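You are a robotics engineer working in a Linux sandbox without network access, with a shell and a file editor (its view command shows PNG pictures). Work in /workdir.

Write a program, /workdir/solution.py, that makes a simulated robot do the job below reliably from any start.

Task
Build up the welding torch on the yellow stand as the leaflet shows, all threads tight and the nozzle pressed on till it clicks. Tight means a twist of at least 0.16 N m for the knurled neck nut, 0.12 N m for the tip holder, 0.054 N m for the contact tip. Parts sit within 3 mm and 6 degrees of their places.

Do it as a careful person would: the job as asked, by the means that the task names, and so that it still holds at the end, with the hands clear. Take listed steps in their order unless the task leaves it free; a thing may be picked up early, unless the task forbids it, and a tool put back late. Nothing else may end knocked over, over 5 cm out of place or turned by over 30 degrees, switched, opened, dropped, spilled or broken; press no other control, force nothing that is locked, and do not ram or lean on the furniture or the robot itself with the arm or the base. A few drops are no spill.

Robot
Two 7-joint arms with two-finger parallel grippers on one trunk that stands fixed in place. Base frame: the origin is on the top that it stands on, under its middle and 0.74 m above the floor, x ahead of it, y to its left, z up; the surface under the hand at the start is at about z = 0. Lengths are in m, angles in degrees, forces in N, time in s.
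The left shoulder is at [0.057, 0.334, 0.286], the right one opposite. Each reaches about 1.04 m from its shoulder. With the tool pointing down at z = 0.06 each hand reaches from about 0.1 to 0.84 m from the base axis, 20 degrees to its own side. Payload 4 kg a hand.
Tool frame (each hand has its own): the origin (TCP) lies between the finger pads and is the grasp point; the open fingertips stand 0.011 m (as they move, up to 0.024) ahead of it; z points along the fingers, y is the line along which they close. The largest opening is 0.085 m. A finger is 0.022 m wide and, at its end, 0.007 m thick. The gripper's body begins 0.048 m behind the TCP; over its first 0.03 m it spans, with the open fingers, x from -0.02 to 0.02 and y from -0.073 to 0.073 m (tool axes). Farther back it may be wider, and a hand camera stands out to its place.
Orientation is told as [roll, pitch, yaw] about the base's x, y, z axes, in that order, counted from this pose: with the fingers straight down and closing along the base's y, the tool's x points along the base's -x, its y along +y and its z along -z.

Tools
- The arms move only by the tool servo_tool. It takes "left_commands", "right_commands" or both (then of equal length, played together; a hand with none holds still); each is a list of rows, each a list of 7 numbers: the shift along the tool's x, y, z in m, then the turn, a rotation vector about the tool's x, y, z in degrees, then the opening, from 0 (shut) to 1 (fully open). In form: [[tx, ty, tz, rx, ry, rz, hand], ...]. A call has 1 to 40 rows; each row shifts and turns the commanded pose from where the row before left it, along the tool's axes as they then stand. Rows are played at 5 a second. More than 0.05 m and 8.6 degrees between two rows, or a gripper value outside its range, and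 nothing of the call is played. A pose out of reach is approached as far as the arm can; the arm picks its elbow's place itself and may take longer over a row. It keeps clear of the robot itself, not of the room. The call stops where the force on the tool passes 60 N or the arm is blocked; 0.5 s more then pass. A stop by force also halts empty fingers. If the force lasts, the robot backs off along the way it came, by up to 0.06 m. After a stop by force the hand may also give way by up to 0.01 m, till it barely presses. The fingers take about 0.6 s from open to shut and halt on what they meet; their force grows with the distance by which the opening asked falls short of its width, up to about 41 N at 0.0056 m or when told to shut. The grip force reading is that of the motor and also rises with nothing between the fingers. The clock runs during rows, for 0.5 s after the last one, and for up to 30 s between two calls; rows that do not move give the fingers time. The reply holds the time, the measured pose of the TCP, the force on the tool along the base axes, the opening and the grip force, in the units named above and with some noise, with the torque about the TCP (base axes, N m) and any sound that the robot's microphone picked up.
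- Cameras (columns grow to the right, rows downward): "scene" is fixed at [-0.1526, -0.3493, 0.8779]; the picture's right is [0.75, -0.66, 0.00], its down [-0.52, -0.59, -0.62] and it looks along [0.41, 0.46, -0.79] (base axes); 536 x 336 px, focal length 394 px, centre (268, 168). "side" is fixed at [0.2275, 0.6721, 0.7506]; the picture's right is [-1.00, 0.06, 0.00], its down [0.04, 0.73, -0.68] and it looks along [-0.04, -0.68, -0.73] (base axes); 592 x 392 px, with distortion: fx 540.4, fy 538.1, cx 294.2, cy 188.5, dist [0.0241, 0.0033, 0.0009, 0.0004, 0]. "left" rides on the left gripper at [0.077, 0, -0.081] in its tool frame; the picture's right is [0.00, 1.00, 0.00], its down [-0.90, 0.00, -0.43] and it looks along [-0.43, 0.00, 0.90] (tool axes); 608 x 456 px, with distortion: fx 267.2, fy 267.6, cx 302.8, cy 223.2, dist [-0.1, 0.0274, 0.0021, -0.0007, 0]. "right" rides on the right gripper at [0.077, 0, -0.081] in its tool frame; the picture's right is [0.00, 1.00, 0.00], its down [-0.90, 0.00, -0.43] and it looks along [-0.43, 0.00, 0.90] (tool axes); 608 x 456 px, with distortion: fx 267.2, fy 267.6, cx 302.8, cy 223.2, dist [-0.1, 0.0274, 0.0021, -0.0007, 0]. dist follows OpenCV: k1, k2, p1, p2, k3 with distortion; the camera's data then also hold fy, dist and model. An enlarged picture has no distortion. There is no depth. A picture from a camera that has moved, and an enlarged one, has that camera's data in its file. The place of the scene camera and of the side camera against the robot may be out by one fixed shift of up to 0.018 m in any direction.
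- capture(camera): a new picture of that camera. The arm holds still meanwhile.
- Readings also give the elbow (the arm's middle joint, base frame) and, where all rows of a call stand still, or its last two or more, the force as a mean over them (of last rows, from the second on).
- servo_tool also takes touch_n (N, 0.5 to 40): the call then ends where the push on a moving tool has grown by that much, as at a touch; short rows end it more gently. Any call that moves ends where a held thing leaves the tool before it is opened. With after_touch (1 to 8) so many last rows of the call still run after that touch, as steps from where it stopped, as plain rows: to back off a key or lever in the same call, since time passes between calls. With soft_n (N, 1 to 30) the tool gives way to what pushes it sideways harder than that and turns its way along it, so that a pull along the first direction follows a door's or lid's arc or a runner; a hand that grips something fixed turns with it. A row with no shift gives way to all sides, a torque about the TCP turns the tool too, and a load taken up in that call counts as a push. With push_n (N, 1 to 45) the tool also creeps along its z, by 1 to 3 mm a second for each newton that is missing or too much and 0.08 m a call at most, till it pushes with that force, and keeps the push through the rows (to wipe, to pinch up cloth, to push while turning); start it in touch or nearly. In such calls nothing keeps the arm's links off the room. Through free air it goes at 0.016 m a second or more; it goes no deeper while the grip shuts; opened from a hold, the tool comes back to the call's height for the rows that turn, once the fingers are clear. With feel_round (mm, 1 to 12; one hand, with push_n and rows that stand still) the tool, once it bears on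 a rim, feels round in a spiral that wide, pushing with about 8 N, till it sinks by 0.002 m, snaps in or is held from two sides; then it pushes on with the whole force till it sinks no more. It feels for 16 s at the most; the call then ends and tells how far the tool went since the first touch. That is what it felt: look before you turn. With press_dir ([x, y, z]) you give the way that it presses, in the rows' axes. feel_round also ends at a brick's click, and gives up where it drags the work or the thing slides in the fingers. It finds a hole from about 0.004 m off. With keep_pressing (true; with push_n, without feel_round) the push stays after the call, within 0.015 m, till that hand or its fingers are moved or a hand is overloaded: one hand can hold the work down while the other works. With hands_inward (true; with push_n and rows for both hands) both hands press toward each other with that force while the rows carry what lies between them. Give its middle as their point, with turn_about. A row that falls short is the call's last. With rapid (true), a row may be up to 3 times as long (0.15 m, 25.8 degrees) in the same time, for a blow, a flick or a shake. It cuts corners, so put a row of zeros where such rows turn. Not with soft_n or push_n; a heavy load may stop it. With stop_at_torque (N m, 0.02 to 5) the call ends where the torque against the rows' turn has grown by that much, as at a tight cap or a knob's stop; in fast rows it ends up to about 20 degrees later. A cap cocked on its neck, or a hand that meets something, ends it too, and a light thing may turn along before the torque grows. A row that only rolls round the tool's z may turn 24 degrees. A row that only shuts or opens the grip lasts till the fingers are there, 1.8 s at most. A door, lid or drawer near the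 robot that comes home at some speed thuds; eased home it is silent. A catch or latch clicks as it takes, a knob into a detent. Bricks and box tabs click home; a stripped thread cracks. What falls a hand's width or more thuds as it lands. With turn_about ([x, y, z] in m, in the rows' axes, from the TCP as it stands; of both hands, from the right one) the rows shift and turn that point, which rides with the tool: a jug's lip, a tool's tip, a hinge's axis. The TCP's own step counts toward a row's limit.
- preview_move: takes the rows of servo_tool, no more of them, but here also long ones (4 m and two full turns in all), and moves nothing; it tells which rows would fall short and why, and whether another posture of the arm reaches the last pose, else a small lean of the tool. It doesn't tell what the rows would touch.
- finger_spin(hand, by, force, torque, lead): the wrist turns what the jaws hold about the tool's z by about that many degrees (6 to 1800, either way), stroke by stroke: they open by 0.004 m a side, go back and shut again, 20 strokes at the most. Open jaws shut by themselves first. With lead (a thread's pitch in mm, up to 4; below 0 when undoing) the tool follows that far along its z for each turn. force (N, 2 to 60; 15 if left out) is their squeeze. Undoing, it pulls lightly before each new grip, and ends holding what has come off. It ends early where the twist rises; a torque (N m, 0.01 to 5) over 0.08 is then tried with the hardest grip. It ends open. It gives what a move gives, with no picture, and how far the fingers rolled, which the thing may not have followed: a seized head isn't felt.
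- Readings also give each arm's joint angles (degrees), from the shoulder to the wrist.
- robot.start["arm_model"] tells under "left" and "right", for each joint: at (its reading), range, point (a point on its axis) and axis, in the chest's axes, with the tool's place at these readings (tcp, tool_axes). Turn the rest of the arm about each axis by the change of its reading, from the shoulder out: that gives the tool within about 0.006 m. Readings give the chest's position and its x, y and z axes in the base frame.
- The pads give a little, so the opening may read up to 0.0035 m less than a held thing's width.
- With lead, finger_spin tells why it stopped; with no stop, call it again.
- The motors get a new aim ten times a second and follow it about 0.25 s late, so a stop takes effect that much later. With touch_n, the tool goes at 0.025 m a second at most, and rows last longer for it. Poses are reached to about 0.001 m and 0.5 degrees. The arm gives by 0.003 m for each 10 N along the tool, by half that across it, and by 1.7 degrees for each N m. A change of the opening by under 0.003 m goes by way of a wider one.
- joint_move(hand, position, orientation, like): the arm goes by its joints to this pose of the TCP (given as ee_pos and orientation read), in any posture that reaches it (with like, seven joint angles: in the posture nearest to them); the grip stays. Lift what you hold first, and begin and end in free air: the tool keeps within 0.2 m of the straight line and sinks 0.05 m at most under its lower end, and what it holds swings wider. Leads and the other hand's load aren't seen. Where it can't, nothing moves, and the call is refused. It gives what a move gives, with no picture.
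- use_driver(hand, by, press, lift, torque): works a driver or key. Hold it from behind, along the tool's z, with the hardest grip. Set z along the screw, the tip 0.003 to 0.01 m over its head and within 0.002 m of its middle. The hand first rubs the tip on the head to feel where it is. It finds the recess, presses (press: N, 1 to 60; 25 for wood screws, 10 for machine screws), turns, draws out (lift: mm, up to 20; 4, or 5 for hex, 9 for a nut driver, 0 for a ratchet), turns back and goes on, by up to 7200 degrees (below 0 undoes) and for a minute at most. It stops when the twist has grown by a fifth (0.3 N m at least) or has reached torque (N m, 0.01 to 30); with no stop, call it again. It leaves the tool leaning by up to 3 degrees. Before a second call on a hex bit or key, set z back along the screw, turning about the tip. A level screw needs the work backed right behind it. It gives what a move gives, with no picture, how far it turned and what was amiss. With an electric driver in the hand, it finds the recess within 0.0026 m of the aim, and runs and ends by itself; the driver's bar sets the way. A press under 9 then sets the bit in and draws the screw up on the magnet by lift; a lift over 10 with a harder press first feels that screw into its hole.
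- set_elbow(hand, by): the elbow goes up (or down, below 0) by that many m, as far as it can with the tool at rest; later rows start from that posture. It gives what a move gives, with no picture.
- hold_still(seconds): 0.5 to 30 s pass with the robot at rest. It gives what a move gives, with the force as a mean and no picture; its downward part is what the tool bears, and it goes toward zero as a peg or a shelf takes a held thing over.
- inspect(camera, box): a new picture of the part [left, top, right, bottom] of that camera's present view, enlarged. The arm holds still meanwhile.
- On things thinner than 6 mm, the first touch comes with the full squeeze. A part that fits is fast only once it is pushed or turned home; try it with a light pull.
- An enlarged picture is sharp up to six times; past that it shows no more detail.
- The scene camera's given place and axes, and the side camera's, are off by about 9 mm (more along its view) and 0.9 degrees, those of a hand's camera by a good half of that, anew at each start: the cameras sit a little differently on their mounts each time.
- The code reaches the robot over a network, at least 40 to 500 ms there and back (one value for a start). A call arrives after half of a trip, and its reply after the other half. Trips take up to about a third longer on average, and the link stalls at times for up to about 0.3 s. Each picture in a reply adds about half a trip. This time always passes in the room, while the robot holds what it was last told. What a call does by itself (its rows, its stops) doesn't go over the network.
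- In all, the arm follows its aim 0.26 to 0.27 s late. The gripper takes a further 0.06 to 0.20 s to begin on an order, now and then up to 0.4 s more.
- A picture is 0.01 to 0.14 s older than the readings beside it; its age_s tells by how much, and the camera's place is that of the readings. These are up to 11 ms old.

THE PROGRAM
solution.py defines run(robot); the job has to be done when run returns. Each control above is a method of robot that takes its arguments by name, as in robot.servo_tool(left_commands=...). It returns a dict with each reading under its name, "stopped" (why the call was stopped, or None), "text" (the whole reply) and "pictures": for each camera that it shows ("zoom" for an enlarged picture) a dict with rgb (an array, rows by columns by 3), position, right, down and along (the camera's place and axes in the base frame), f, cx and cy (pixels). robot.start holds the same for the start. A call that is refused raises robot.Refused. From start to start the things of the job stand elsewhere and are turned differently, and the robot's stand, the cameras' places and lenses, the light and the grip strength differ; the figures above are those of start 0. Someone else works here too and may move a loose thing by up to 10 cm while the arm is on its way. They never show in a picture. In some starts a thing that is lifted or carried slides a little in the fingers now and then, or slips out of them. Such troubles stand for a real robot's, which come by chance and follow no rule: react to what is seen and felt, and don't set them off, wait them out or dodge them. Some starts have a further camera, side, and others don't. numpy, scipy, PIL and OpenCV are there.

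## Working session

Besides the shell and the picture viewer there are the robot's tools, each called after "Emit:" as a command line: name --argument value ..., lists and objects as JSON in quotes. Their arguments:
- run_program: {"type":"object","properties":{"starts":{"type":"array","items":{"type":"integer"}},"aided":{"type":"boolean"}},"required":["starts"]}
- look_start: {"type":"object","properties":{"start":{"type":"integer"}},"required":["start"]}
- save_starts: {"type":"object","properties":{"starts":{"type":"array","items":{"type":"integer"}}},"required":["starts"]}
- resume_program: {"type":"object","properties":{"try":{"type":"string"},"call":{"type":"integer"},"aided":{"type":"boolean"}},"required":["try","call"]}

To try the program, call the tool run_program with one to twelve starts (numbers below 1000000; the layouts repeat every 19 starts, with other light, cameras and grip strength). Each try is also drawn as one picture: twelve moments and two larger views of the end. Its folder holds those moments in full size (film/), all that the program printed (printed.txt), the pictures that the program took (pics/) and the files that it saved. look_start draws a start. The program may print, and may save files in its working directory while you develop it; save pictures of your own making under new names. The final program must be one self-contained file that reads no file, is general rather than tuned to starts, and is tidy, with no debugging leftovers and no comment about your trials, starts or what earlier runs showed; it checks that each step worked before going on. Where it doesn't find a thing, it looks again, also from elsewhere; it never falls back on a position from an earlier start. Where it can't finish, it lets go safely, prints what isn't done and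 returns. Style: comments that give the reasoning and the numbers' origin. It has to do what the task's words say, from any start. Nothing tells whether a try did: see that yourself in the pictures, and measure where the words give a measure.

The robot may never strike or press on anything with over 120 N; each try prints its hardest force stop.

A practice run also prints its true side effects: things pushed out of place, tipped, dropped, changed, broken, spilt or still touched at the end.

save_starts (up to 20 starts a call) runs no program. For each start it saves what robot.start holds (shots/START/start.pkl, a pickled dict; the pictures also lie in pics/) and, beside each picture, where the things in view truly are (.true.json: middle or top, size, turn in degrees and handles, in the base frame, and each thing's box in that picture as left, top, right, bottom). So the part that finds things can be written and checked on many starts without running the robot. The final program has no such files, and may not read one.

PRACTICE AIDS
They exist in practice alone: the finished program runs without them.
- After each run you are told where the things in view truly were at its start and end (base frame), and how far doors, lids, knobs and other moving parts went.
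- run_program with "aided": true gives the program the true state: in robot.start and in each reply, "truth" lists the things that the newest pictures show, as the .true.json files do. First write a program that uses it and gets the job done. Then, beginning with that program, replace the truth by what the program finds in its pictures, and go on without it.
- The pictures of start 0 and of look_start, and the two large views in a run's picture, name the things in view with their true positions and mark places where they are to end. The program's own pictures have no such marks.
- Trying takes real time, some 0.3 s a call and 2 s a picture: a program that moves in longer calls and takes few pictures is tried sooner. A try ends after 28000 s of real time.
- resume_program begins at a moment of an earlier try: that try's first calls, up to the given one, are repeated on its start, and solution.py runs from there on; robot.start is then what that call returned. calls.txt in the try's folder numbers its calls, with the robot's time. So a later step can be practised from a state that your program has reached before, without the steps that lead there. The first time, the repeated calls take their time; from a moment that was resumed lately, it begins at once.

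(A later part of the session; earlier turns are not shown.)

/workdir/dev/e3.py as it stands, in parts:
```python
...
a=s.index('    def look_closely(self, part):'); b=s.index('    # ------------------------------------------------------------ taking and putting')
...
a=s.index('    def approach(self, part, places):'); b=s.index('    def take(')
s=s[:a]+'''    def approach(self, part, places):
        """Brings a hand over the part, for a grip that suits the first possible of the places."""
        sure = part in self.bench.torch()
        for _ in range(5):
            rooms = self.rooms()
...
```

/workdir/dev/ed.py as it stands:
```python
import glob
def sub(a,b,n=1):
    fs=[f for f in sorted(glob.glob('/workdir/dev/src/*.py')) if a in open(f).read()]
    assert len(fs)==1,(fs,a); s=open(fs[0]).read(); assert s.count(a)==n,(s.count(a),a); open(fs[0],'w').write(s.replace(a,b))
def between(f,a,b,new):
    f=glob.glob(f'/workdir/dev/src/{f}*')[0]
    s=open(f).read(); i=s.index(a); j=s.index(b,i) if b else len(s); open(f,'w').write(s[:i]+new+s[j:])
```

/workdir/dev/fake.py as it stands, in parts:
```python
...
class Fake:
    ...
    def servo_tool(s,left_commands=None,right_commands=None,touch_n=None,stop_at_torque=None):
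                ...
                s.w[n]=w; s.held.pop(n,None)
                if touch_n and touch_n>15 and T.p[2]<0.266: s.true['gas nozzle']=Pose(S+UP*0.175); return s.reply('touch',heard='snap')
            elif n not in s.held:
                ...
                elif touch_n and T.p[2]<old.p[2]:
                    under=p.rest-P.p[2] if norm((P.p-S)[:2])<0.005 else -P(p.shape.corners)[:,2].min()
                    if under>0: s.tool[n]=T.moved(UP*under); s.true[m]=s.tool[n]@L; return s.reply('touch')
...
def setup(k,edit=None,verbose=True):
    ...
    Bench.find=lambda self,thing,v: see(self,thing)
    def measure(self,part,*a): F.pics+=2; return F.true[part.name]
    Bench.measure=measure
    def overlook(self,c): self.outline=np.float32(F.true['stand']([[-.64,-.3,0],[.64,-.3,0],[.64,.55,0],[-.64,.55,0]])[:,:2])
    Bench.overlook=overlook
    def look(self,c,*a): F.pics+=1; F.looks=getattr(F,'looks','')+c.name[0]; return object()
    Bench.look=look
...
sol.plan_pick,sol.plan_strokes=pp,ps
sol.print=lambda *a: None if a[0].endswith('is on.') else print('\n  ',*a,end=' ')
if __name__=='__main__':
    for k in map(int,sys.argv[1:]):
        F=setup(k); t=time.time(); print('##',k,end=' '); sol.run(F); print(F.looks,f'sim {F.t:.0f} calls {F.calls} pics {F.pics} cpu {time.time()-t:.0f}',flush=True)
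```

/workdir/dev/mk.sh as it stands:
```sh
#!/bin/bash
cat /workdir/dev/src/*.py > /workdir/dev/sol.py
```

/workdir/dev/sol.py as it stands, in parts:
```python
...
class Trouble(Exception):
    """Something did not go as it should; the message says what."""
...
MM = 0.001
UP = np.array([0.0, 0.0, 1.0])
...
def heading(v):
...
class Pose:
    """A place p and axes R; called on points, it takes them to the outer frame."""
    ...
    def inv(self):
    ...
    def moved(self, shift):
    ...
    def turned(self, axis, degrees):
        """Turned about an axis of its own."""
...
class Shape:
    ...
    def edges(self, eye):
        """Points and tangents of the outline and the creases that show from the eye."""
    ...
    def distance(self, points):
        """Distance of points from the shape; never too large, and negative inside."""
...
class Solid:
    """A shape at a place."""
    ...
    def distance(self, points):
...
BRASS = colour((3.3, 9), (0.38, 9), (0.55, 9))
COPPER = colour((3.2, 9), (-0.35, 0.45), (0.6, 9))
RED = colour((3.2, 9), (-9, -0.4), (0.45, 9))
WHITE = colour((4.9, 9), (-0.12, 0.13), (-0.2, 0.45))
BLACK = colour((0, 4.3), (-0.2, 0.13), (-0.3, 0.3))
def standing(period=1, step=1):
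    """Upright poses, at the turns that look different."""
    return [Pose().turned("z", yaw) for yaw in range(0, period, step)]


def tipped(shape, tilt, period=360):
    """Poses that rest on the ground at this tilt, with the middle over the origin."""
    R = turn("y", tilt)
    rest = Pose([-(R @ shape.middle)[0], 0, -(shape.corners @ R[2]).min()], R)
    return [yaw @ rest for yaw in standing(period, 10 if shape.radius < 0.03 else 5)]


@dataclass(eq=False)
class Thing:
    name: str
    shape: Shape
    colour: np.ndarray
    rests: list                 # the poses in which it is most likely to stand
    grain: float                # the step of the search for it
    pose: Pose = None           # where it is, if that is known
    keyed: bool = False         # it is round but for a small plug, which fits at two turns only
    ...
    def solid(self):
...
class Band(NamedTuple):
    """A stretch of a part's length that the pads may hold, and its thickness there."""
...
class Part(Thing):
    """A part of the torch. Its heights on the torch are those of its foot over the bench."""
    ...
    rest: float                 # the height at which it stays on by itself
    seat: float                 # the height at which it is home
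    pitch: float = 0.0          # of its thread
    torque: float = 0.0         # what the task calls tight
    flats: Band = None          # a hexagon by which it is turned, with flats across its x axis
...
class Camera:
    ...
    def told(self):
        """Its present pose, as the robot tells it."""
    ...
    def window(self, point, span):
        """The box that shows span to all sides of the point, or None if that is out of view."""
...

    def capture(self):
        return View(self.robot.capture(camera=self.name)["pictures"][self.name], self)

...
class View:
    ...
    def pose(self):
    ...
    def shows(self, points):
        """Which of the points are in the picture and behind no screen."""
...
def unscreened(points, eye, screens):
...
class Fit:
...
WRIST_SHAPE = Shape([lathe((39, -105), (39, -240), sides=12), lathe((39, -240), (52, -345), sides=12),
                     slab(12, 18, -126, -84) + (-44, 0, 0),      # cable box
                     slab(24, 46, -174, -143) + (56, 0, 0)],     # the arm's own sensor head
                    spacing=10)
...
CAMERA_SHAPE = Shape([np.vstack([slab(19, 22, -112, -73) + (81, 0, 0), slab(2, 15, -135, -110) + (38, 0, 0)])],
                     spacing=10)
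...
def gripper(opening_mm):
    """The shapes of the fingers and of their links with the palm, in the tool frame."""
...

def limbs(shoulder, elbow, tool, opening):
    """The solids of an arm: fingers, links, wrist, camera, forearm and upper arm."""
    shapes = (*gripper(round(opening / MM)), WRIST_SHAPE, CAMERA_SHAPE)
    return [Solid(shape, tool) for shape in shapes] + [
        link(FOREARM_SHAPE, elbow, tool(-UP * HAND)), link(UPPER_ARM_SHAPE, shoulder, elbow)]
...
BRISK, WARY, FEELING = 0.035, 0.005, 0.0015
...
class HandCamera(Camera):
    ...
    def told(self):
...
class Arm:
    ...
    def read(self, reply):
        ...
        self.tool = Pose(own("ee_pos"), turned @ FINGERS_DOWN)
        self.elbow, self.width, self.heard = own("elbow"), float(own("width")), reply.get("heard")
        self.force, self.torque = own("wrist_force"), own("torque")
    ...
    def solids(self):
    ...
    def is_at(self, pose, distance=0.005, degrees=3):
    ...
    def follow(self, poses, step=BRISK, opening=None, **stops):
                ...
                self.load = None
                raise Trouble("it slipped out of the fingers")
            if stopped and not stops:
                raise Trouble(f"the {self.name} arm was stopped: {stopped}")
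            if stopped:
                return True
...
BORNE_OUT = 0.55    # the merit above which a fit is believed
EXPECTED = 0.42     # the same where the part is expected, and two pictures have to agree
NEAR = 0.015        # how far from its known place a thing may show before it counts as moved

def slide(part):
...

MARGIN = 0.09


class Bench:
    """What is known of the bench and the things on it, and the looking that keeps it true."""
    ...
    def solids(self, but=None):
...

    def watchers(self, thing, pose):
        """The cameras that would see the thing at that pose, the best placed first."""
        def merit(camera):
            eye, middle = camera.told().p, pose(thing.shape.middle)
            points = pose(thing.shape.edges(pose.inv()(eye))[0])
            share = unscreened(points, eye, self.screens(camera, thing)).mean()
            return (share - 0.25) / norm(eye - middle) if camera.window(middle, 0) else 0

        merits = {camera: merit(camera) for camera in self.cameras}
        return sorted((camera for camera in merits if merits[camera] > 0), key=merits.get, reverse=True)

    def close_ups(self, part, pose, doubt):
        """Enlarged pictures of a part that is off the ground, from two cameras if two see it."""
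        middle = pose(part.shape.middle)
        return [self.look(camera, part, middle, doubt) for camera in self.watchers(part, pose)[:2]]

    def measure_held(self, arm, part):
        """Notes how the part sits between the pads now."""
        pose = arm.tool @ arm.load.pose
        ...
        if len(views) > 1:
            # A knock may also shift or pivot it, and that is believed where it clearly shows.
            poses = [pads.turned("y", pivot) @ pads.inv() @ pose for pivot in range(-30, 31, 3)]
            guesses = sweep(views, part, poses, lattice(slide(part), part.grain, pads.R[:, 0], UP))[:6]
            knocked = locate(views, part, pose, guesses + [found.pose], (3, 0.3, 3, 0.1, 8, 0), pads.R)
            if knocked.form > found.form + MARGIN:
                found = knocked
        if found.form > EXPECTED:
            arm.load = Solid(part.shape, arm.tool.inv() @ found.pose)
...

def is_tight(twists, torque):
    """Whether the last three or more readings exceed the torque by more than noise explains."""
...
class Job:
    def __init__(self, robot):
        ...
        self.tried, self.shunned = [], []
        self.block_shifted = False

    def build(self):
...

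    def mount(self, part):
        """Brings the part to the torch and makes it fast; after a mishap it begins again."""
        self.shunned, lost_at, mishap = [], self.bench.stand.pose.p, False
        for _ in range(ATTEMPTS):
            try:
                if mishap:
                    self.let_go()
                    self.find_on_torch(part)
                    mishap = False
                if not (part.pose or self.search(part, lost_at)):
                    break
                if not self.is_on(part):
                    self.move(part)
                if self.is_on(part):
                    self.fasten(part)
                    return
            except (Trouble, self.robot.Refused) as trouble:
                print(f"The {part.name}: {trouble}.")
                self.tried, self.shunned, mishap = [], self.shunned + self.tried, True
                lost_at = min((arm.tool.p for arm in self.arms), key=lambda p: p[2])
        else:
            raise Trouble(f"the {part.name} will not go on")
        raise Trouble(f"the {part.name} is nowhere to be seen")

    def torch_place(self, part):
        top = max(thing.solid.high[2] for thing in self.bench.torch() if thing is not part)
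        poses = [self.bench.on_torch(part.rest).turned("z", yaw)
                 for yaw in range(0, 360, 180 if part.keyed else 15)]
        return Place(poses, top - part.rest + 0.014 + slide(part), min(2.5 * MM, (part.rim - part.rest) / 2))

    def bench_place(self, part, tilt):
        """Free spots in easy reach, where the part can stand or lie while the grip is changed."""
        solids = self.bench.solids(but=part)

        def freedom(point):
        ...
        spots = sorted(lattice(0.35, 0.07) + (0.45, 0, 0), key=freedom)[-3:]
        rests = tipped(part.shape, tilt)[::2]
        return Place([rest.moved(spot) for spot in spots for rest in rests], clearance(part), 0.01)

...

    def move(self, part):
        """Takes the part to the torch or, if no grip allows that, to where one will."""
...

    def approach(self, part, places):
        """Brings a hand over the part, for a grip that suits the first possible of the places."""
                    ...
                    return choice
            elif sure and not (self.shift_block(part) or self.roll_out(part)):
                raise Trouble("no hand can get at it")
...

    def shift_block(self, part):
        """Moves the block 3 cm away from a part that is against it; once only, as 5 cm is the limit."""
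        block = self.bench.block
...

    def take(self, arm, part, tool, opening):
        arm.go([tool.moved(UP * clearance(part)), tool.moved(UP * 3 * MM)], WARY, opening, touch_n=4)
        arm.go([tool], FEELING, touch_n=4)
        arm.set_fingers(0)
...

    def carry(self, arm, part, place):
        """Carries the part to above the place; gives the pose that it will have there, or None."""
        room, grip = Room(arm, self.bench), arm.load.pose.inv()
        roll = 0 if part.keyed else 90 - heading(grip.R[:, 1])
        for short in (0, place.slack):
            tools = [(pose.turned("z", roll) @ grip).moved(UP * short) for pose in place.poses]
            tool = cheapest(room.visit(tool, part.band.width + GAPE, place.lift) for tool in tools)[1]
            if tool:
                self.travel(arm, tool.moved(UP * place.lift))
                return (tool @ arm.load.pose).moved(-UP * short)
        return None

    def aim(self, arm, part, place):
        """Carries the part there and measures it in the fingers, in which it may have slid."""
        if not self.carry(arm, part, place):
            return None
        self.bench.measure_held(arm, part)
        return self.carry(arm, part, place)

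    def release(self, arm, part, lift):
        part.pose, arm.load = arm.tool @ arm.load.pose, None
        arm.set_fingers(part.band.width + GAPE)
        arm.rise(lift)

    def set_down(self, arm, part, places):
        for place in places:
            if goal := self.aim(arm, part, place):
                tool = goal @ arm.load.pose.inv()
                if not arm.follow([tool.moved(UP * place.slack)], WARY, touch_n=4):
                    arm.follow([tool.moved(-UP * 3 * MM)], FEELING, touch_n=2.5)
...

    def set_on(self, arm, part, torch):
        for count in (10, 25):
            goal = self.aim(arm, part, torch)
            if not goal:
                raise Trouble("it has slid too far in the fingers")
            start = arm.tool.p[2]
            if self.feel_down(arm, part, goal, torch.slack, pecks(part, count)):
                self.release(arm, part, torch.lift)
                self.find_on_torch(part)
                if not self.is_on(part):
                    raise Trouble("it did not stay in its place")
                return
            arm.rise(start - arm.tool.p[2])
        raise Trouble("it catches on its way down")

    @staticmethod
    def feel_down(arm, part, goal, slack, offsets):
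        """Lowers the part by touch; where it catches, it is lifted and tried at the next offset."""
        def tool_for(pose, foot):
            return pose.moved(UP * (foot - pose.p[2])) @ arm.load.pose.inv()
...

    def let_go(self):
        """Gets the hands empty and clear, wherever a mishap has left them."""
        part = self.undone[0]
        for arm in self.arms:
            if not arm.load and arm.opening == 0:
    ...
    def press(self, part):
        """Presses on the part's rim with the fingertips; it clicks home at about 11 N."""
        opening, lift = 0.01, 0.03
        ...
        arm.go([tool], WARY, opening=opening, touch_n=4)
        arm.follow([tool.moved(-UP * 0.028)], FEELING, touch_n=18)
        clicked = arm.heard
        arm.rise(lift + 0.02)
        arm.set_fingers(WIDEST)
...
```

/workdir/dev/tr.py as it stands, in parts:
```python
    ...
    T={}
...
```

```bash
cd /workdir/dev; export OMP_NUM_THREADS=1; python - <<'E'
from ed import *
# ---- parts
sub('''    seat: float                 # the height at which it is home
''','''    seat: float                 # the height at which it is home
    slack: float                # how far short of its rest it may be let go
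''')
between('20','    return [\n        Part("torch neck"',None,'''    return [
        Part("torch neck", neck, BRASS, standing(), tilts=(92,), band=Band(0.022, 0.087, 0.017),
             rim=0.097, rest=0.083, seat=0.083, slack=0.007, keyed=True, grain=2 * MM),
        Part("knurled neck nut", nut, BLACK, standing(), tilts=(90, 180), band=Band(0.002, 0.014, 0.037),
             rim=0.158, rest=0.0925, seat=0.088, slack=0.0025, pitch=0.0015, torque=0.16),
        Part("insulator", insulator, RED, standing(), tilts=(106, 180), band=Band(0.004, 0.013, 0.021),
             rim=0.193, rest=0.172, seat=0.172, slack=0.007),
        Part("tip holder", holder, BRASS, standing(60, 15), tilts=(97, 180), band=Band(0.014, 0.027, 0.012),
             rim=0.193, rest=0.191, seat=0.186, slack=0.001, pitch=0.00125, torque=0.12,
             flats=Band(0.002, 0.012, 0.017)),
        Part("gas diffuser", diffuser, WHITE, standing(), tilts=(90,), band=Band(0.002, 0.013, 0.019),
             rim=0.214, rest=0.198, seat=0.198, slack=0.007),
        Part("contact tip", tip, COPPER, standing(), tilts=(90,), band=Band(0.008, 0.025, 0.010),
             rim=0.214, rest=0.212, seat=0.208, slack=0.001, pitch=0.001, torque=0.054),
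        Part("gas nozzle", nozzle, COPPER, standing(), tilts=(90, 180), band=Band(0.004, 0.045, 0.026),
             rim=0.212, rest=0.186, seat=0.175, slack=0.004, snaps=True, grain=2 * MM),
    ]
''')
# ---- bench
sub('''MARGIN = 0.09


''','')
sub('''EXPECTED = 0.42     # the same where the part is expected, and two pictures have to agree
''','''EXPECTED = 0.42     # the same where the part is expected; an empty place scores under 0.25
''')
sub('''    def measure_held(self, arm, part):
        """Notes how the part sits between the pads now."""''','''    def measure_held(self, arm, part, knocked=False):
        """Notes how the part sits between the pads now."""''')
sub('''            # A knock may also shift or pivot it, and that is believed where it clearly shows.''','''            # A knock may also shift or pivot it; without one, that has to show clearly.''')
sub('''            knocked = locate(views, part, pose, guesses + [found.pose], (3, 0.3, 3, 0.1, 8, 0), pads.R)
            if knocked.form > found.form + MARGIN:
                found = knocked
''','''            free = locate(views, part, pose, guesses + [found.pose], (3, 0.3, 3, 0.1, 8, 0), pads.R)
            if free.form > found.form + (0.02 if knocked else 0.09):
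                found = free
''')
between('60','    def watchers(self','    def close_ups','''    def watchers(self, thing, pose):
        """The cameras that would see the thing at that pose, the best placed first."""
        merits = {camera: camera.outlook(Solid(thing.shape, pose), self.screens(camera, thing))
                  for camera in self.cameras}
        return sorted((camera for camera in merits if merits[camera] > 0), key=merits.get, reverse=True)

    def second_sight(self, arm, tool):
        """How well the best camera but its own would see the arm's load, with the tool there."""
        hand = [Solid(shape, tool) for shape in hand_shapes(arm.width)]
        load = Solid(arm.load.shape, tool @ arm.load.pose)
        return max((camera.outlook(load, hand + self.solids())
                    for camera in self.cameras if camera is not arm.camera), default=0)

''')
sub('''    def capture(self):
''','''    def outlook(self, solid, screens):
        """The share of the solid's edges, beyond a quarter, that it would see, over the distance."""
        eye, middle = self.told().p, solid.pose(solid.shape.middle)
        if not self.window(middle, 0):
            return 0
        share = unscreened(solid.pose(solid.shape.edges(solid.back(eye))[0]), eye, screens).mean()
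        return (share - 0.25) / norm(eye - middle)

    def capture(self):
''')
sub('''def limbs(shoulder, elbow, tool, opening):
    """The solids of an arm: fingers, links, wrist, camera, forearm and upper arm."""
    shapes = (*gripper(round(opening / MM)), WRIST_SHAPE, CAMERA_SHAPE)
    return [Solid(shape, tool) for shape in shapes] + [''','''def hand_shapes(opening):
    return [*gripper(round(opening / MM)), WRIST_SHAPE, CAMERA_SHAPE]


def limbs(shoulder, elbow, tool, opening):
    """The solids of an arm: fingers, links, wrist, camera, forearm and upper arm."""
    return [Solid(shape, tool) for shape in hand_shapes(opening)] + [''')
# ---- arm
sub('''                raise Trouble("it slipped out of the fingers")
''','''                raise Trouble("it slipped out of the fingers")
            if self.load and "thud" in self.heard:
                raise Trouble("something else was heard to fall")
''')
sub('reply.get("heard")','reply.get("heard") or ""')
# ---- job
sub('''        self.block_shifted = False
''','''        self.handled, self.block_shifted = self.undone[0], False
''')
between('80','    def mount(self','    def torch_place','''    def mount(self, part):
        """Brings the part to the torch and makes it fast; after a mishap it begins again."""
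        self.shunned, lost_at, mishap = [], self.bench.stand.pose.p, False
        for _ in range(ATTEMPTS):
            try:
                if mishap:
                    self.take_stock(part)
                    mishap = False
                if not (part.pose or self.search(part, lost_at)):
                    break
                if not self.is_on(part):
                    self.move(part, self.torch_place(part))
                if self.is_on(part):
                    self.fasten(part)
                    return
            except (Trouble, self.robot.Refused) as trouble:
                print(f"The {part.name}: {trouble}.")
                self.tried, self.shunned, mishap = [], self.shunned + self.tried, True
                lost_at = min((arm.tool.p for arm in self.arms), key=lambda p: p[2])
        else:
            raise Trouble(f"the {part.name} will not go on")
        raise Trouble(f"the {part.name} is nowhere to be seen")

    def take_stock(self, part):
        """Sees what a mishap has left on the torch, and puts back a loose part that came off."""
        self.let_go()
        self.find_on_torch(part)
        for under, over in itertools.pairwise(self.bench.parts):
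            if over is part and not under.pitch and part not in self.bench.torch():
                self.find_on_torch(under)
                if not self.is_on(under):
                    self.mount(under)

''')
sub('''top - part.rest + 0.014 + slide(part), min(2.5 * MM, (part.rim - part.rest) / 2))''','''top - part.rest + 0.014 + slide(part), part.slack)''')
sub('''        rests = tipped(part.shape, tilt)[::2]
''','''        rests = [rest.turned("z", roll) for rest in tipped(part.shape, tilt)[::3] for roll in (0, 180)]
''')
between('80','    def move(self','    def approach','''    def move(self, part, *torch):
        """Takes the part to the torch or else to a free spot, from where another grip may do."""
        places = [*torch, self.bench_place(part, 0), self.bench_place(part, part.tilts[0])]
        arm, tool, opening, place = self.approach(part, places)
        self.take(arm, part, tool, opening)
        if place in torch:
            self.set_on(arm, part, place)
        else:
            self.set_down(arm, part, [place])

''')
sub('(self.shift_block(part) or self.roll_out(part))','(self.clear_round(part) or self.shift_block(part) or self.roll_out(part))')
sub('''    def shift_block(self, part):
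''','''    def clear_round(self, part):
        """Puts one of the waiting parts farther off, if it is near enough to hinder the hand."""
        gaps = {other: other.solid.distance(part.middle) for other in self.undone if other.pose}
        for other in sorted(gaps, key=gaps.get):
            if (other is not part and gaps[other] < 0.08
                    and plan_pick(self.rooms(), other, [self.bench_place(other, 0)], [])):
                self.move(other)
                return True
        return False

    def shift_block(self, part):
''')
sub('''    def take(self, arm, part, tool, opening):
''','''    def take(self, arm, part, tool, opening):
        self.handled = part
''')
between('80','    def carry(self','    def release','''    def carry(self, arm, part, place):
        """Carries the part to above the place; gives the pose that it will have there, or None."""
        def trial(tool):
            yield from room.visit(tool, part.band.width + GAPE, place.lift)
            yield 2 * max(0, 0.8 - self.bench.second_sight(arm, tool.moved(UP * place.lift)))
            return tool

        room, grip = Room(arm, self.bench), arm.load.pose.inv()
        roll = 0 if part.keyed else 90 - heading(grip.R[:, 1])
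        for short in (0, place.slack):
            tools = [(pose.turned("z", roll) @ grip).moved(UP * short) for pose in place.poses]
            if tool := cheapest(map(trial, tools))[1]:
                self.travel(arm, tool.moved(UP * place.lift))
                return (tool @ arm.load.pose).moved(-UP * short)
        return None

    def aim(self, arm, part, place, knocked=False):
        """Carries the part there and measures it in the fingers, in which it may have slid."""
        goal = self.carry(arm, part, place)
        for _ in range(3):
            if goal:
                measured_at = arm.tool
                self.bench.measure_held(arm, part, knocked)
                goal = self.carry(arm, part, place)
                if arm.is_at(measured_at):
                    break
        return goal

''')
between('80','    def set_on(self','    def let_go','''    def set_on(self, arm, part, torch):
        for count, knocked in ((10, False), (17, True)):
            goal = self.aim(arm, part, torch, knocked)
            if not goal:
                raise Trouble("it has slid too far in the fingers")
            start = arm.tool
            if feel_down(arm, part, goal, pecks(part, count)):
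                if part.snaps:   # over the first ridge, which takes about 8 N and then holds it straight
                    arm.follow([arm.tool.moved(-UP * 0.008)], FEELING, touch_n=9)
                self.release(arm, part, torch.lift)
                self.find_on_torch(part)
                if not self.is_on(part):
                    raise Trouble("it did not stay in its place")
                return
            # Back to the axis before going up, so as to drag nothing along.
            arm.follow([start.moved(UP * (arm.tool.p[2] + 2 * MM - start.p[2])), start], WARY)
        raise Trouble("it catches on its way down")

''')
sub('''def is_tight(twists, torque):''','''def feel_down(arm, part, goal, offsets):
    """Lowers the part by touch; where it catches, it is lifted and tried at the next offset."""
    def tool_for(pose, height):
        return pose.moved(UP * (height - pose.p[2])) @ arm.load.pose.inv()

    def around(pose):
        return [pose.moved(shift).turned("z", spin) for shift, spin in offsets]

    def peck(aim, height):
        """The height of the foot at the touch; far too low if it has gone down beside the torch."""
        above = tool_for(aim, height + 2.5 * MM)
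        arm.follow([arm.tool.moved(UP * (above.p[2] - arm.tool.p[2])), above], FEELING)
        arm.follow([tool_for(aim, part.rest - 7 * MM)], FEELING, touch_n=2.5)
        return arm.tool(arm.load.pose.p)[2]

    foot, aims = part.rim + 3 * MM, around(goal)
    if arm.follow([tool_for(goal, foot + 5 * MM)], WARY, touch_n=3):
        return False
    if part.slack < 2 * MM:
        # No picture tells so small a drop, so the rim is felt first, 3 mm beside the hole.
        error, foot = peck(goal.moved(arm.tool.R[:, 1] * 3 * MM), foot) - part.rim, part.rim
        if abs(error) > 3 * MM:
            return False
        arm.load = Solid(part.shape, arm.load.pose @ Pose(-UP * error))
    while aims:
        aim, caught = aims.pop(0), foot
        foot = peck(aim, caught)
        if foot < part.rest + part.slack:
            return foot > part.rest - 4 * MM
        if foot < caught - 5 * MM:   # past one narrow place, and caught at the next
            aims = around(aim)[1:]
    return False


def is_tight(twists, torque):''')
sub('''        part = self.undone[0]
''','''        part = self.handled
''')
sub('''        """Presses on the part's rim with the fingertips; it clicks home at about 11 N."""''','''        """Presses on the part's rim with the fingertips; it clicks home at about 15 N."""''')
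sub('''arm.follow([tool.moved(-UP * 0.028)], FEELING, touch_n=18)
        clicked = arm.heard
''','''arm.follow([tool.moved(-UP * 0.04)], FEELING, touch_n=28)
        clicked = "snap" in arm.heard
''')
s=open('fake.py').read()
s=s.replace('''    def measure(self,part,*a): F.pics+=2; return F.true[part.name]
    Bench.measure=measure
''','''    def close_ups(self,part,pose,d): n=len(self.watchers(part,pose)[:2]); F.pics+=n; F.looks+=str(n); return [1]*min(n,1)
    Bench.close_ups=close_ups
    sol.locate=lambda v,part,*a: Fit(F.true[part.name],[1],1,1,1)
''').replace("touch_n>15 and T.p[2]<0.266","touch_n>15 and T.p[2]<0.268")
open('fake.py','w').write(s)
E
./mk.sh; grep -h "heard" ../runs/023_start5/log.txt | cut -c1-200; (python fake.py 0 3 5 10 > f1.txt 2>&1 & python fake.py 2 8 12 14 > f2.txt 2>&1; wait); cat f1.txt f2.txt | grep -v "holds a twist" | cut -c1-200
```

```text
   #82 t838 servo r [0.4408, -0.11, 0.2662] F [1.1, -0.6, 0.6] T [0.01, 0.01, 0.01] w 0.0104 heard: snap row 15: TOUCH
## 0 [neck l 10 z80 7s] 
   The torch neck: it did not stay in its place. [nut r -30 z27 9s] 
   The knurled neck nut: it did not stay in its place. <l -20 arc 285 7s> 
   The knurled neck nut: it is not down on its seat. <l -20 arc 270 8s> 
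   The knurled neck nut: it is not down on its seat. <l -20 arc 270 8s> 
   The knurled neck nut: it is not down on its seat. <l -20 arc 285 7s> 
   The knurled neck nut: it is not down on its seat. <l -20 arc 270 8s> 
   The knurled neck nut: it is not down on its seat. <l -20 arc 270 8s> 
   The knurled neck nut: it is not down on its seat. <l -20 arc 270 8s> 
   The knurled neck nut: it is not down on its seat. <l -20 arc 270 8s> 
   The knurled neck nut: it is not down on its seat. <l -20 arc 270 8s> 
   The knurled neck nut: it is not down on its seat. 
   Giving up: the knurled neck nut will not go on. Not done: knurled neck nut, insulator, tip holder, gas diffuser, contact tip, gas nozzle lrllllrrrrss000000000000000000000000000000000000000000000000
## 3 [neck r -10 z80 6s] 
   The torch neck: it did not stay in its place. [nut l 30 z27 5s] 
   The knurled neck nut: it did not stay in its place. <r -30 arc 165 6s> 
   The knurled neck nut: it is not down on its seat. <r -30 arc 150 7s> 
   The knurled neck nut: it is not down on its seat. <r -30 arc 165 7s> 
   The knurled neck nut: it is not down on its seat. <l -30 arc 150 7s> 
   The knurled neck nut: it is not down on its seat. <l -30 arc 150 6s> 
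   The knurled neck nut: it is not down on its seat. <r -30 arc 150 7s> 
   The knurled neck nut: it is not down on its seat. <r -30 arc 150 7s> 
   The knurled neck nut: it is not down on its seat. <r -30 arc 150 7s> 
   The knurled neck nut: it is not down on its seat. <r -30 arc 165 6s> 
   The knurled neck nut: it is not down on its seat. 
   Giving up: the knurled neck nut will not go on. Not done: knurled neck nut, insulator, tip holder, gas diffuser, contact tip, gas nozzle lrllllrrrrss000000000000000000000000000000000000000000000000
## 5 [neck r 10 z80 6s] 
   The torch neck: it did not stay in its place. [nut r -30 z27 12s] 
   The knurled neck nut: it did not stay in its place. <r -30 arc 270 4s> 
   The knurled neck nut: it is not down on its seat. <r -30 arc 270 4s> 
   The knurled neck nut: it is not down on its seat. <r -30 arc 270 4s> 
   The knurled neck nut: it is not down on its seat. <r -30 arc 270 5s> 
   The knurled neck nut: it is not down on its seat. <r -30 arc 285 5s> 
   The knurled neck nut: it is not down on its seat. <r -30 arc 285 5s> 
   The knurled neck nut: it is not down on its seat. <r -30 arc 285 5s> 
   The knurled neck nut: it is not down on its seat. <r -30 arc 270 5s> 
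   The knurled neck nut: it is not down on its seat. <r -30 arc 270 5s> 
   The knurled neck nut: it is not down on its seat. 
   Giving up: the knurled neck nut will not go on. Not done: knurled neck nut, insulator, tip holder, gas diffuser, contact tip, gas nozzle lrlrrrrss000000000000000000000000000000000000000000000000000
## 10 [neck r 10 z80 5s] 
   The torch neck: it did not stay in its place. [nut r -30 z27 8s] 
   The knurled neck nut: it did not stay in its place. <r -30 arc 270 5s> 
   The knurled neck nut: it is not down on its seat. <r -30 arc 270 5s> 
   The knurled neck nut: it is not down on its seat. <r -30 arc 270 5s> 
   The knurled neck nut: it is not down on its seat. <r -30 arc 270 5s> 
   The knurled neck nut: it is not down on its seat. <r -30 arc 285 7s> 
   The knurled neck nut: it is not down on its seat. <r -30 arc 270 7s> 
   The knurled neck nut: it is not down on its seat. <r -30 arc 270 5s> 
   The knurled neck nut: it is not down on its seat. <r -30 arc 270 4s> 
   The knurled neck nut: it is not down on its seat. <r -30 arc 270 4s> 
   The knurled neck nut: it is not down on its seat. 
   Giving up: the knurled neck nut will not go on. Not done: knurled neck nut, insulator, tip holder, gas diffuser, contact tip, gas nozzle lrllllrrrrss000000000000000000000000000000000000000000000000
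## 2 [neck r 10 z80 6s] 
   The torch neck: it did not stay in its place. [nut r -30 z27 6s] 
   The knurled neck nut: it did not stay in its place. <r -30 arc 270 4s> 
   The knurled neck nut: it is not down on its seat. <r -30 arc 285 5s> 
   The knurled neck nut: it is not down on its seat. <r -30 arc 270 5s> 
   The knurled neck nut: it is not down on its seat. <r -30 arc 270 5s> 
   The knurled neck nut: it is not down on its seat. <r -30 arc 285 5s> 
   The knurled neck nut: it is not down on its seat. <r -30 arc 285 4s> 
   The knurled neck nut: it is not down on its seat. <r -30 arc 285 4s> 
   The knurled neck nut: it is not down on its seat. <r -30 arc 285 4s> 
   The knurled neck nut: it is not down on its seat. <r -30 arc 270 4s> 
   The knurled neck nut: it is not down on its seat. 
   Giving up: the knurled neck nut will not go on. Not done: knurled neck nut, insulator, tip holder, gas diffuser, contact tip, gas nozzle lrlrrrrss000000000000000000000000000000000000000000000000000
## 8 [neck r 20 z81 2s] 
   The torch neck: it did not stay in its place. [nut r -30 z27 5s] 
   The knurled neck nut: it did not stay in its place. <r -20 arc 300 6s> 
   The knurled neck nut: it is not down on its seat. <r -20 arc 300 7s> 
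   The knurled neck nut: it is not down on its seat. <r -20 arc 300 7s> 
   The knurled neck nut: it is not down on its seat. <r -20 arc 300 7s> 
   The knurled neck nut: it is not down on its seat. <r -20 arc 300 7s> 
   The knurled neck nut: it is not down on its seat. <r -20 arc 300 7s> 
   The knurled neck nut: it is not down on its seat. <r -20 arc 300 6s> 
   The knurled neck nut: it is not down on its seat. <r -20 arc 300 6s> 
   The knurled neck nut: it is not down on its seat. <r -20 arc 300 7s> 
   The knurled neck nut: it is not down on its seat. 
   Giving up: the knurled neck nut will not go on. Not done: knurled neck nut, insulator, tip holder, gas diffuser, contact tip, gas nozzle lrrrrrss0000000000000000000000000000000000000000000000000000
## 12 [neck r -20 z81 4s] 
   The torch neck: it did not stay in its place. [nut l -30 z27 5s] 
   The knurled neck nut: it did not stay in its place. <l -20 arc 210 7s> 
   The knurled neck nut: it is not down on its seat. <r -40 arc 195 6s> 
   The knurled neck nut: it is not down on its seat. <l -20 arc 210 7s> 
   The knurled neck nut: it is not down on its seat. <r -30 arc 180 7s> 
   The knurled neck nut: it is not down on its seat. <r -30 arc 180 7s> 
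   The knurled neck nut: it is not down on its seat. <r -30 arc 180 9s> 
   The knurled neck nut: it is not down on its seat. <l -20 arc 195 8s> 
   The knurled neck nut: it is not down on its seat. <r -40 arc 195 6s> 
   The knurled neck nut: it is not down on its seat. <l -20 arc 210 8s> 
   The knurled neck nut: it is not down on its seat. 
   Giving up: the knurled neck nut will not go on. Not done: knurled neck nut, insulator, tip holder, gas diffuser, contact tip, gas nozzle lrllllrrrrss000000000000000000000000000000000000000000000000
## 14 [neck r 30 z61 2s] 
   The torch neck: it did not stay in its place. [nut r -30 z27 6s] 
   The knurled neck nut: it did not stay in its place. <r -20 arc 300 7s> 
   The knurled neck nut: it is not down on its seat. <r -20 arc 300 8s> 
   The knurled neck nut: it is not down on its seat. <r -20 arc 300 7s> 
   The knurled neck nut: it is not down on its seat. <r -20 arc 300 7s> 
   The knurled neck nut: it is not down on its seat. <r -20 arc 300 7s> 
   The knurled neck nut: it is not down on its seat. <r -20 arc 300 7s> 
   The knurled neck nut: it is not down on its seat. <r -20 arc 300 7s> 
   The knurled neck nut: it is not down on its seat. <r -20 arc 300 7s> 
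   The knurled neck nut: it is not down on its seat. <r -20 arc 300 7s> 
   The knurled neck nut: it is not down on its seat. 
   Giving up: the knurled neck nut will not go on. Not done: knurled neck nut, insulator, tip holder, gas diffuser, contact tip, gas nozzle lrlllrrrrss0000000000000000000000000000000000000000000000000
```

```bash
cd /workdir/dev; export OMP_NUM_THREADS=1; python - <<'E'
s=open('fake.py').read()
s=s.replace("F.looks=getattr(F,'looks','')+c.name[0];","F.looks=getattr(F,'looks','')+c.name[0]; c.calibrated=c.name!='side';")
s=s.replace("under=p.rest-P.p[2] if","under=(p.rest if norm((P.p-S)[:2])<0.0015 else p.rim)-P.p[2] if")
s=s.replace("if a[0].endswith('is on.')","if a[0].endswith(('is on.','N m.'))").replace("if __name__=='__main__':\n","if __name__=='__main__':\n    sol.ATTEMPTS=3\n")
open('fake.py','w').write(s)
E
(python fake.py 0 3 5 10 > f1.txt 2>&1 & python fake.py 2 8 12 14 > f2.txt 2>&1; wait); cat f1.txt f2.txt | cut -c1-260
```

```text
## 0 [neck l 10 z80 8s] [nut l 30 z27 8s] <l -20 arc 285 7s> [insulator r 0 z30 1s] [holder l 0 z41 1s] <r -10 arc 300 1s> [diffuser r 0 z28 0s] [tip l -20 z45 3s] <r 0 arc 285 0s> [nozzle r 10 z30 6s] 
   The torch is built up. lrllllrrrrss222222222222222222 sim 829 calls 229 pics 72 cpu 41
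## 3 [neck r -10 z80 6s] [nut r -30 z27 6s] <r -30 arc 165 6s> [insulator r -10 z30 1s] [holder r 0 z39 0s] <l 0 arc 240 1s> [diffuser r -10 z30 1s] [tip r -10 z34 0s] <r 0 arc 285 0s> [nozzle r 0 z30 7s] 
   The torch is built up. lrllllrrrrss111111111211111111 sim 791 calls 231 pics 53 cpu 35
## 5 [neck r 10 z80 6s] [nut r -30 z27 10s] <r -30 arc 270 4s> [insulator l 20 z31 4s] [holder r 0 z39 0s] <r 0 arc 240 1s> [diffuser r -10 z30 3s] [tip r 0 z33 0s] <r 0 arc 270 0s> [nozzle r 0 z30 20s] 
   The torch is built up. lrlrrrrss2222222222222222222 sim 751 calls 219 pics 67 cpu 53
## 10 [neck r 10 z80 5s] [nut r -30 z27 8s] <r -30 arc 270 5s> [insulator l -10 z30 2s] [holder r 0 z41 0s] <r 0 arc 240 1s> [diffuser r 0 z28 1s] [tip r 60 z28 1s] <r 0 arc 270 0s> [nozzle r 10 z32 19s] 
   The torch is built up. lrllllrrrrss2222222222222222222 sim 771 calls 222 pics 72 cpu 46
## 2 [neck r 10 z80 6s] [nut r -30 z27 9s] <r -30 arc 270 5s> [insulator r -10 z30 1s] [holder r 0 z39 1s] <r 0 arc 240 1s> [diffuser r 10 z30 2s] [tip r -20 z47 5s] <r 0 arc 270 0s> [nozzle r 10 z30 21s] 
   The torch is built up. lrlrrrrss2222222222222222222 sim 731 calls 212 pics 67 cpu 54
## 8 [neck r 20 z81 2s] [nut r 20 z27 4s] <r -20 arc 300 5s> [insulator r -10 z30 1s] [holder r 0 z41 1s] <r 0 arc 240 1s> [diffuser r 0 z28 1s] [tip r 0 z33 1s] <r 0 arc 285 0s> [nozzle r 10 z30 14s] 
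   The torch is built up. lrrrrrss222222222222222222 sim 693 calls 206 pics 67 cpu 33
## 12 [neck r -20 z81 4s] [nut r -30 z27 5s] <l -20 arc 210 8s> [insulator l 0 z30 0s] [holder l 0 z41 0s] <r 0 arc 240 1s> [diffuser r 0 z28 0s] [tip l -10 z34 1s] <r 0 arc 285 0s> [nozzle r 0 z30 6s] 
   The torch is built up. lrllllrrrrss222222222222222222 sim 813 calls 234 pics 69 cpu 32
## 14 [neck r 30 z61 2s] [nut r 30 z27 5s] <r -20 arc 300 6s> [insulator r 0 z30 2s] [holder r 0 z39 1s] <r 0 arc 240 1s> [diffuser r 0 z28 1s] [tip r -30 z43 narrow 6s] <r 0 arc 270 0s> [nozzle r -10 z30 18s] 
   The torch is built up. lrlllrrrrss22222222222222222222 sim 744 calls 213 pics 74 cpu 47
```

```bash
cd /workdir/dev; ls; wc -l src/*; cat mk.sh mkdev.sh; cat wrap.py
```

```text
a.py
e.py
e1.py
e2.py
e3.py
e4.py
ed.py
f1.txt
f2.txt
f9.txt
fake.py
k0.py
lib0.py
m.png
m2.png
m_scene.png
m_side.png
meas.py
meas2.py
meas3.py
mk.sh
mkdev.sh
mkres.py
mont.py
o1.txt
o2.txt
old
only_survey.py
prof
res.py
rp.py
s1.py
s2.py
sc.py
sol.py
src
src_bak_1630
src_bak_1800
stand2.pkl
stand2b.pkl
stands.json
t1.py
t10.py
t11.py
t12.py
t13.py
t2.py
t3.py
t4.py
t5.py
t6.py
t7.py
t8.py
t9.py
tr.py
u.py
v1.py
v10.py
v11.py
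v12.py
v13.py
v14.py
v15.py
v16.py
v2.py
v3.py
v4.py
v5.py
v6.py
v7.py
v8.py
v9.py
vers
w.py
wrap.py
x1.py
zs.py
   30 src/00_head.py
  203 src/10_geom.py
  150 src/20_things.py
  287 src/30_view.py
   82 src/40_body.py
  126 src/50_arm.py
  203 src/60_bench.py
  280 src/70_plan.py
  590 src/80_job.py
 1951 total
#!/bin/bash
cat /workdir/dev/src/*.py > /workdir/dev/sol.py
#!/bin/bash
cd /workdir/dev; ./mk.sh; cat sol.py wrap.py $@ > ../solution.py; mkdir -p vers; cp ../solution.py vers/$(date +%d_%H%M%S).py


# ======== DEV WRAPPER (not part of the final program)
import pickle as _pk, time as _tm, traceback as _tb
np.set_printoptions(precision=4,suppress=True,linewidth=170)
_F=open('log.txt','w'); _print=print; _T0=_tm.time(); _CAP=2700
def print(*a):
    _print(*a,file=_F,flush=True)
    if str(a[0]).startswith(('The ','Giv','real')) and not a[0].endswith('is on.'): _print(*a)
_TRUTH={}; _LOG=[]; _T=[0]
class _Rec:
    def __init__(s,robot):
        s.robot=robot; s.start=robot.start; s.Refused=robot.Refused; s.note('start',{},robot.start)
    def note(s,name,k,r):
        for t in r.get('truth',[]): _TRUTH[t['name']]=t
        _T[0]=r.get('time',_T[0])
        r=dict(r); r['pictures']={c:{**p,'rgb':cv2.imencode('.png',np.ascontiguousarray(p['rgb']))[1]} for c,p in r.get('pictures',{}).items()}
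        _LOG.append((name,k,r))
    def __getattr__(s,name):
        def call(**k):
            assert _tm.time()-_T0<_CAP,'dev time cap'
            try: r=getattr(s.robot,name)(**k)
            except s.robot.Refused as e:
                print('   REFUSED',name,e); _LOG.append((name,k,str(e))); raise
            s.note(name,k,r)
            extra=[l for l in r['text'].split('\n') if not l.startswith(('left_','right_','chest','time')) and 'joints allow' not in l]
            if name not in('capture','inspect') and (extra or name=='set_elbow'):
                h=k.get('hand') or ('left' if 'left_commands' in k else 'right')
                print(f'   #{len(_LOG)-1} t{_T[0]:.0f}',name[:5],h[0],r[h+'_ee_pos'],'F',r[h+'_wrist_force'],'T',r[h+'_torque'],'w',r[h+'_width'],' '.join(extra).replace('the force on the tool changed by as much as was asked','TOUCH').split('; the comm')[0].replace('stopped in ','').replace(' (right hand)','').replace(' (left hand)','')[:90])
            return r
        return call
_fit=fit; _FITS=[]
def fit(views,thing,*a,**k):
    f=_fit(views,thing,*a,**k); _FITS.append(f); f.views=views; return f
def _trace(cls,name):
    old=getattr(cls,name)
    def new(self,*a,**k):
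        del _FITS[:]; t=_tm.process_time(); r=old(self,*a,**k); thing=next(x for x in a if isinstance(x,Thing))
        fs=sorted(_FITS,key=lambda f:-f.merit); tr=_TRUTH.get(thing.name)
        if fs:
            P=(a[0].tool@a[0].load.pose) if name=='measure_held' else r; f=min(fs,key=lambda f:norm(f.pose.p-P.p)) if P else fs[0]; ok=P and norm(f.pose.p-P.p)<1e-6; f=f if ok else fs[0]; m=f.pose(thing.shape.middle); alt=[g.merit for g in fs if abs(slope(g.pose.axis)-slope(f.pose.axis))>30]
            print(f' #{len(_LOG)-1} t{_T[0]:.0f} {name.replace("measure_held","held")[:4]} {thing.name.split()[-1]}','+'.join(v.camera.name[:2] for v in f.views),'OK' if ok else 'NO',f's{f.support:.2f} sh{f.share:.2f} c{f.tint:.2f} alt{max(alt,default=0):.2f}',m,f'tilt{slope(f.pose.axis):.1f}',
                  f"err {np.round((m-tr['centre'])*1e3,1)} T{tr['tilt']}" if tr else '',f'{_tm.process_time()-t:.1f}s')
            _HOOK(name,thing,f,r)
        return r
    setattr(cls,name,new)
_HOOK=lambda *a:None
_trace(Bench,'recognise'); _trace(Bench,'measure_held'); _trace(Bench,'measure_on_torch')
def _lean(part,tool):
    g=part.pose.inv()@tool; return round(np.degrees(np.arctan2(g.R[2,0],-g.R[2,2])))
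_pp,_ps=plan_pick,plan_strokes
def plan_pick(rooms,part,*a):
    c=_pp(rooms,part,*a); print('PLAN',part.name,f'{c[0].name} lean {_lean(part,c[1])} {c[1].p} q {inverse(c[0].shoulder,c[1]).round()}' if c else 'NONE'); return c
def plan_strokes(rooms,part,*a):
    c=_ps(rooms,part,*a); print('STROKES',f'{c[0].name} lean {_lean(part,c[1])} z {c[1].p[2]:.4f} arc {c[2]}' if c else 'NONE'); return c
_cal=Job.calibrate
def _cal2(self):
    _cal(self); print('CAL',self.bench.stand.pose.p,round(heading(self.bench.stand.pose.R[:,0]),2),*[f'\n    {c.name} {np.round(c.mount.p*1e3,1)} {np.round(np.degrees(rotvec(c.mount.R)),2)}' for c in self.bench.cameras])
Job.calibrate=_cal2
_run=run
def run(robot):
    t=_tm.time()
    try: _run(_Rec(robot))
    except Exception as e: _tb.print_exc(file=_F); _print('EXC',repr(e))
    finally:
        _pk.dump(_LOG,open('rec.pkl','wb')); print(f'real {_tm.time()-t:.0f} cpu {_tm.process_time():.0f} sim {_T[0]} calls {len(_LOG)}')
```

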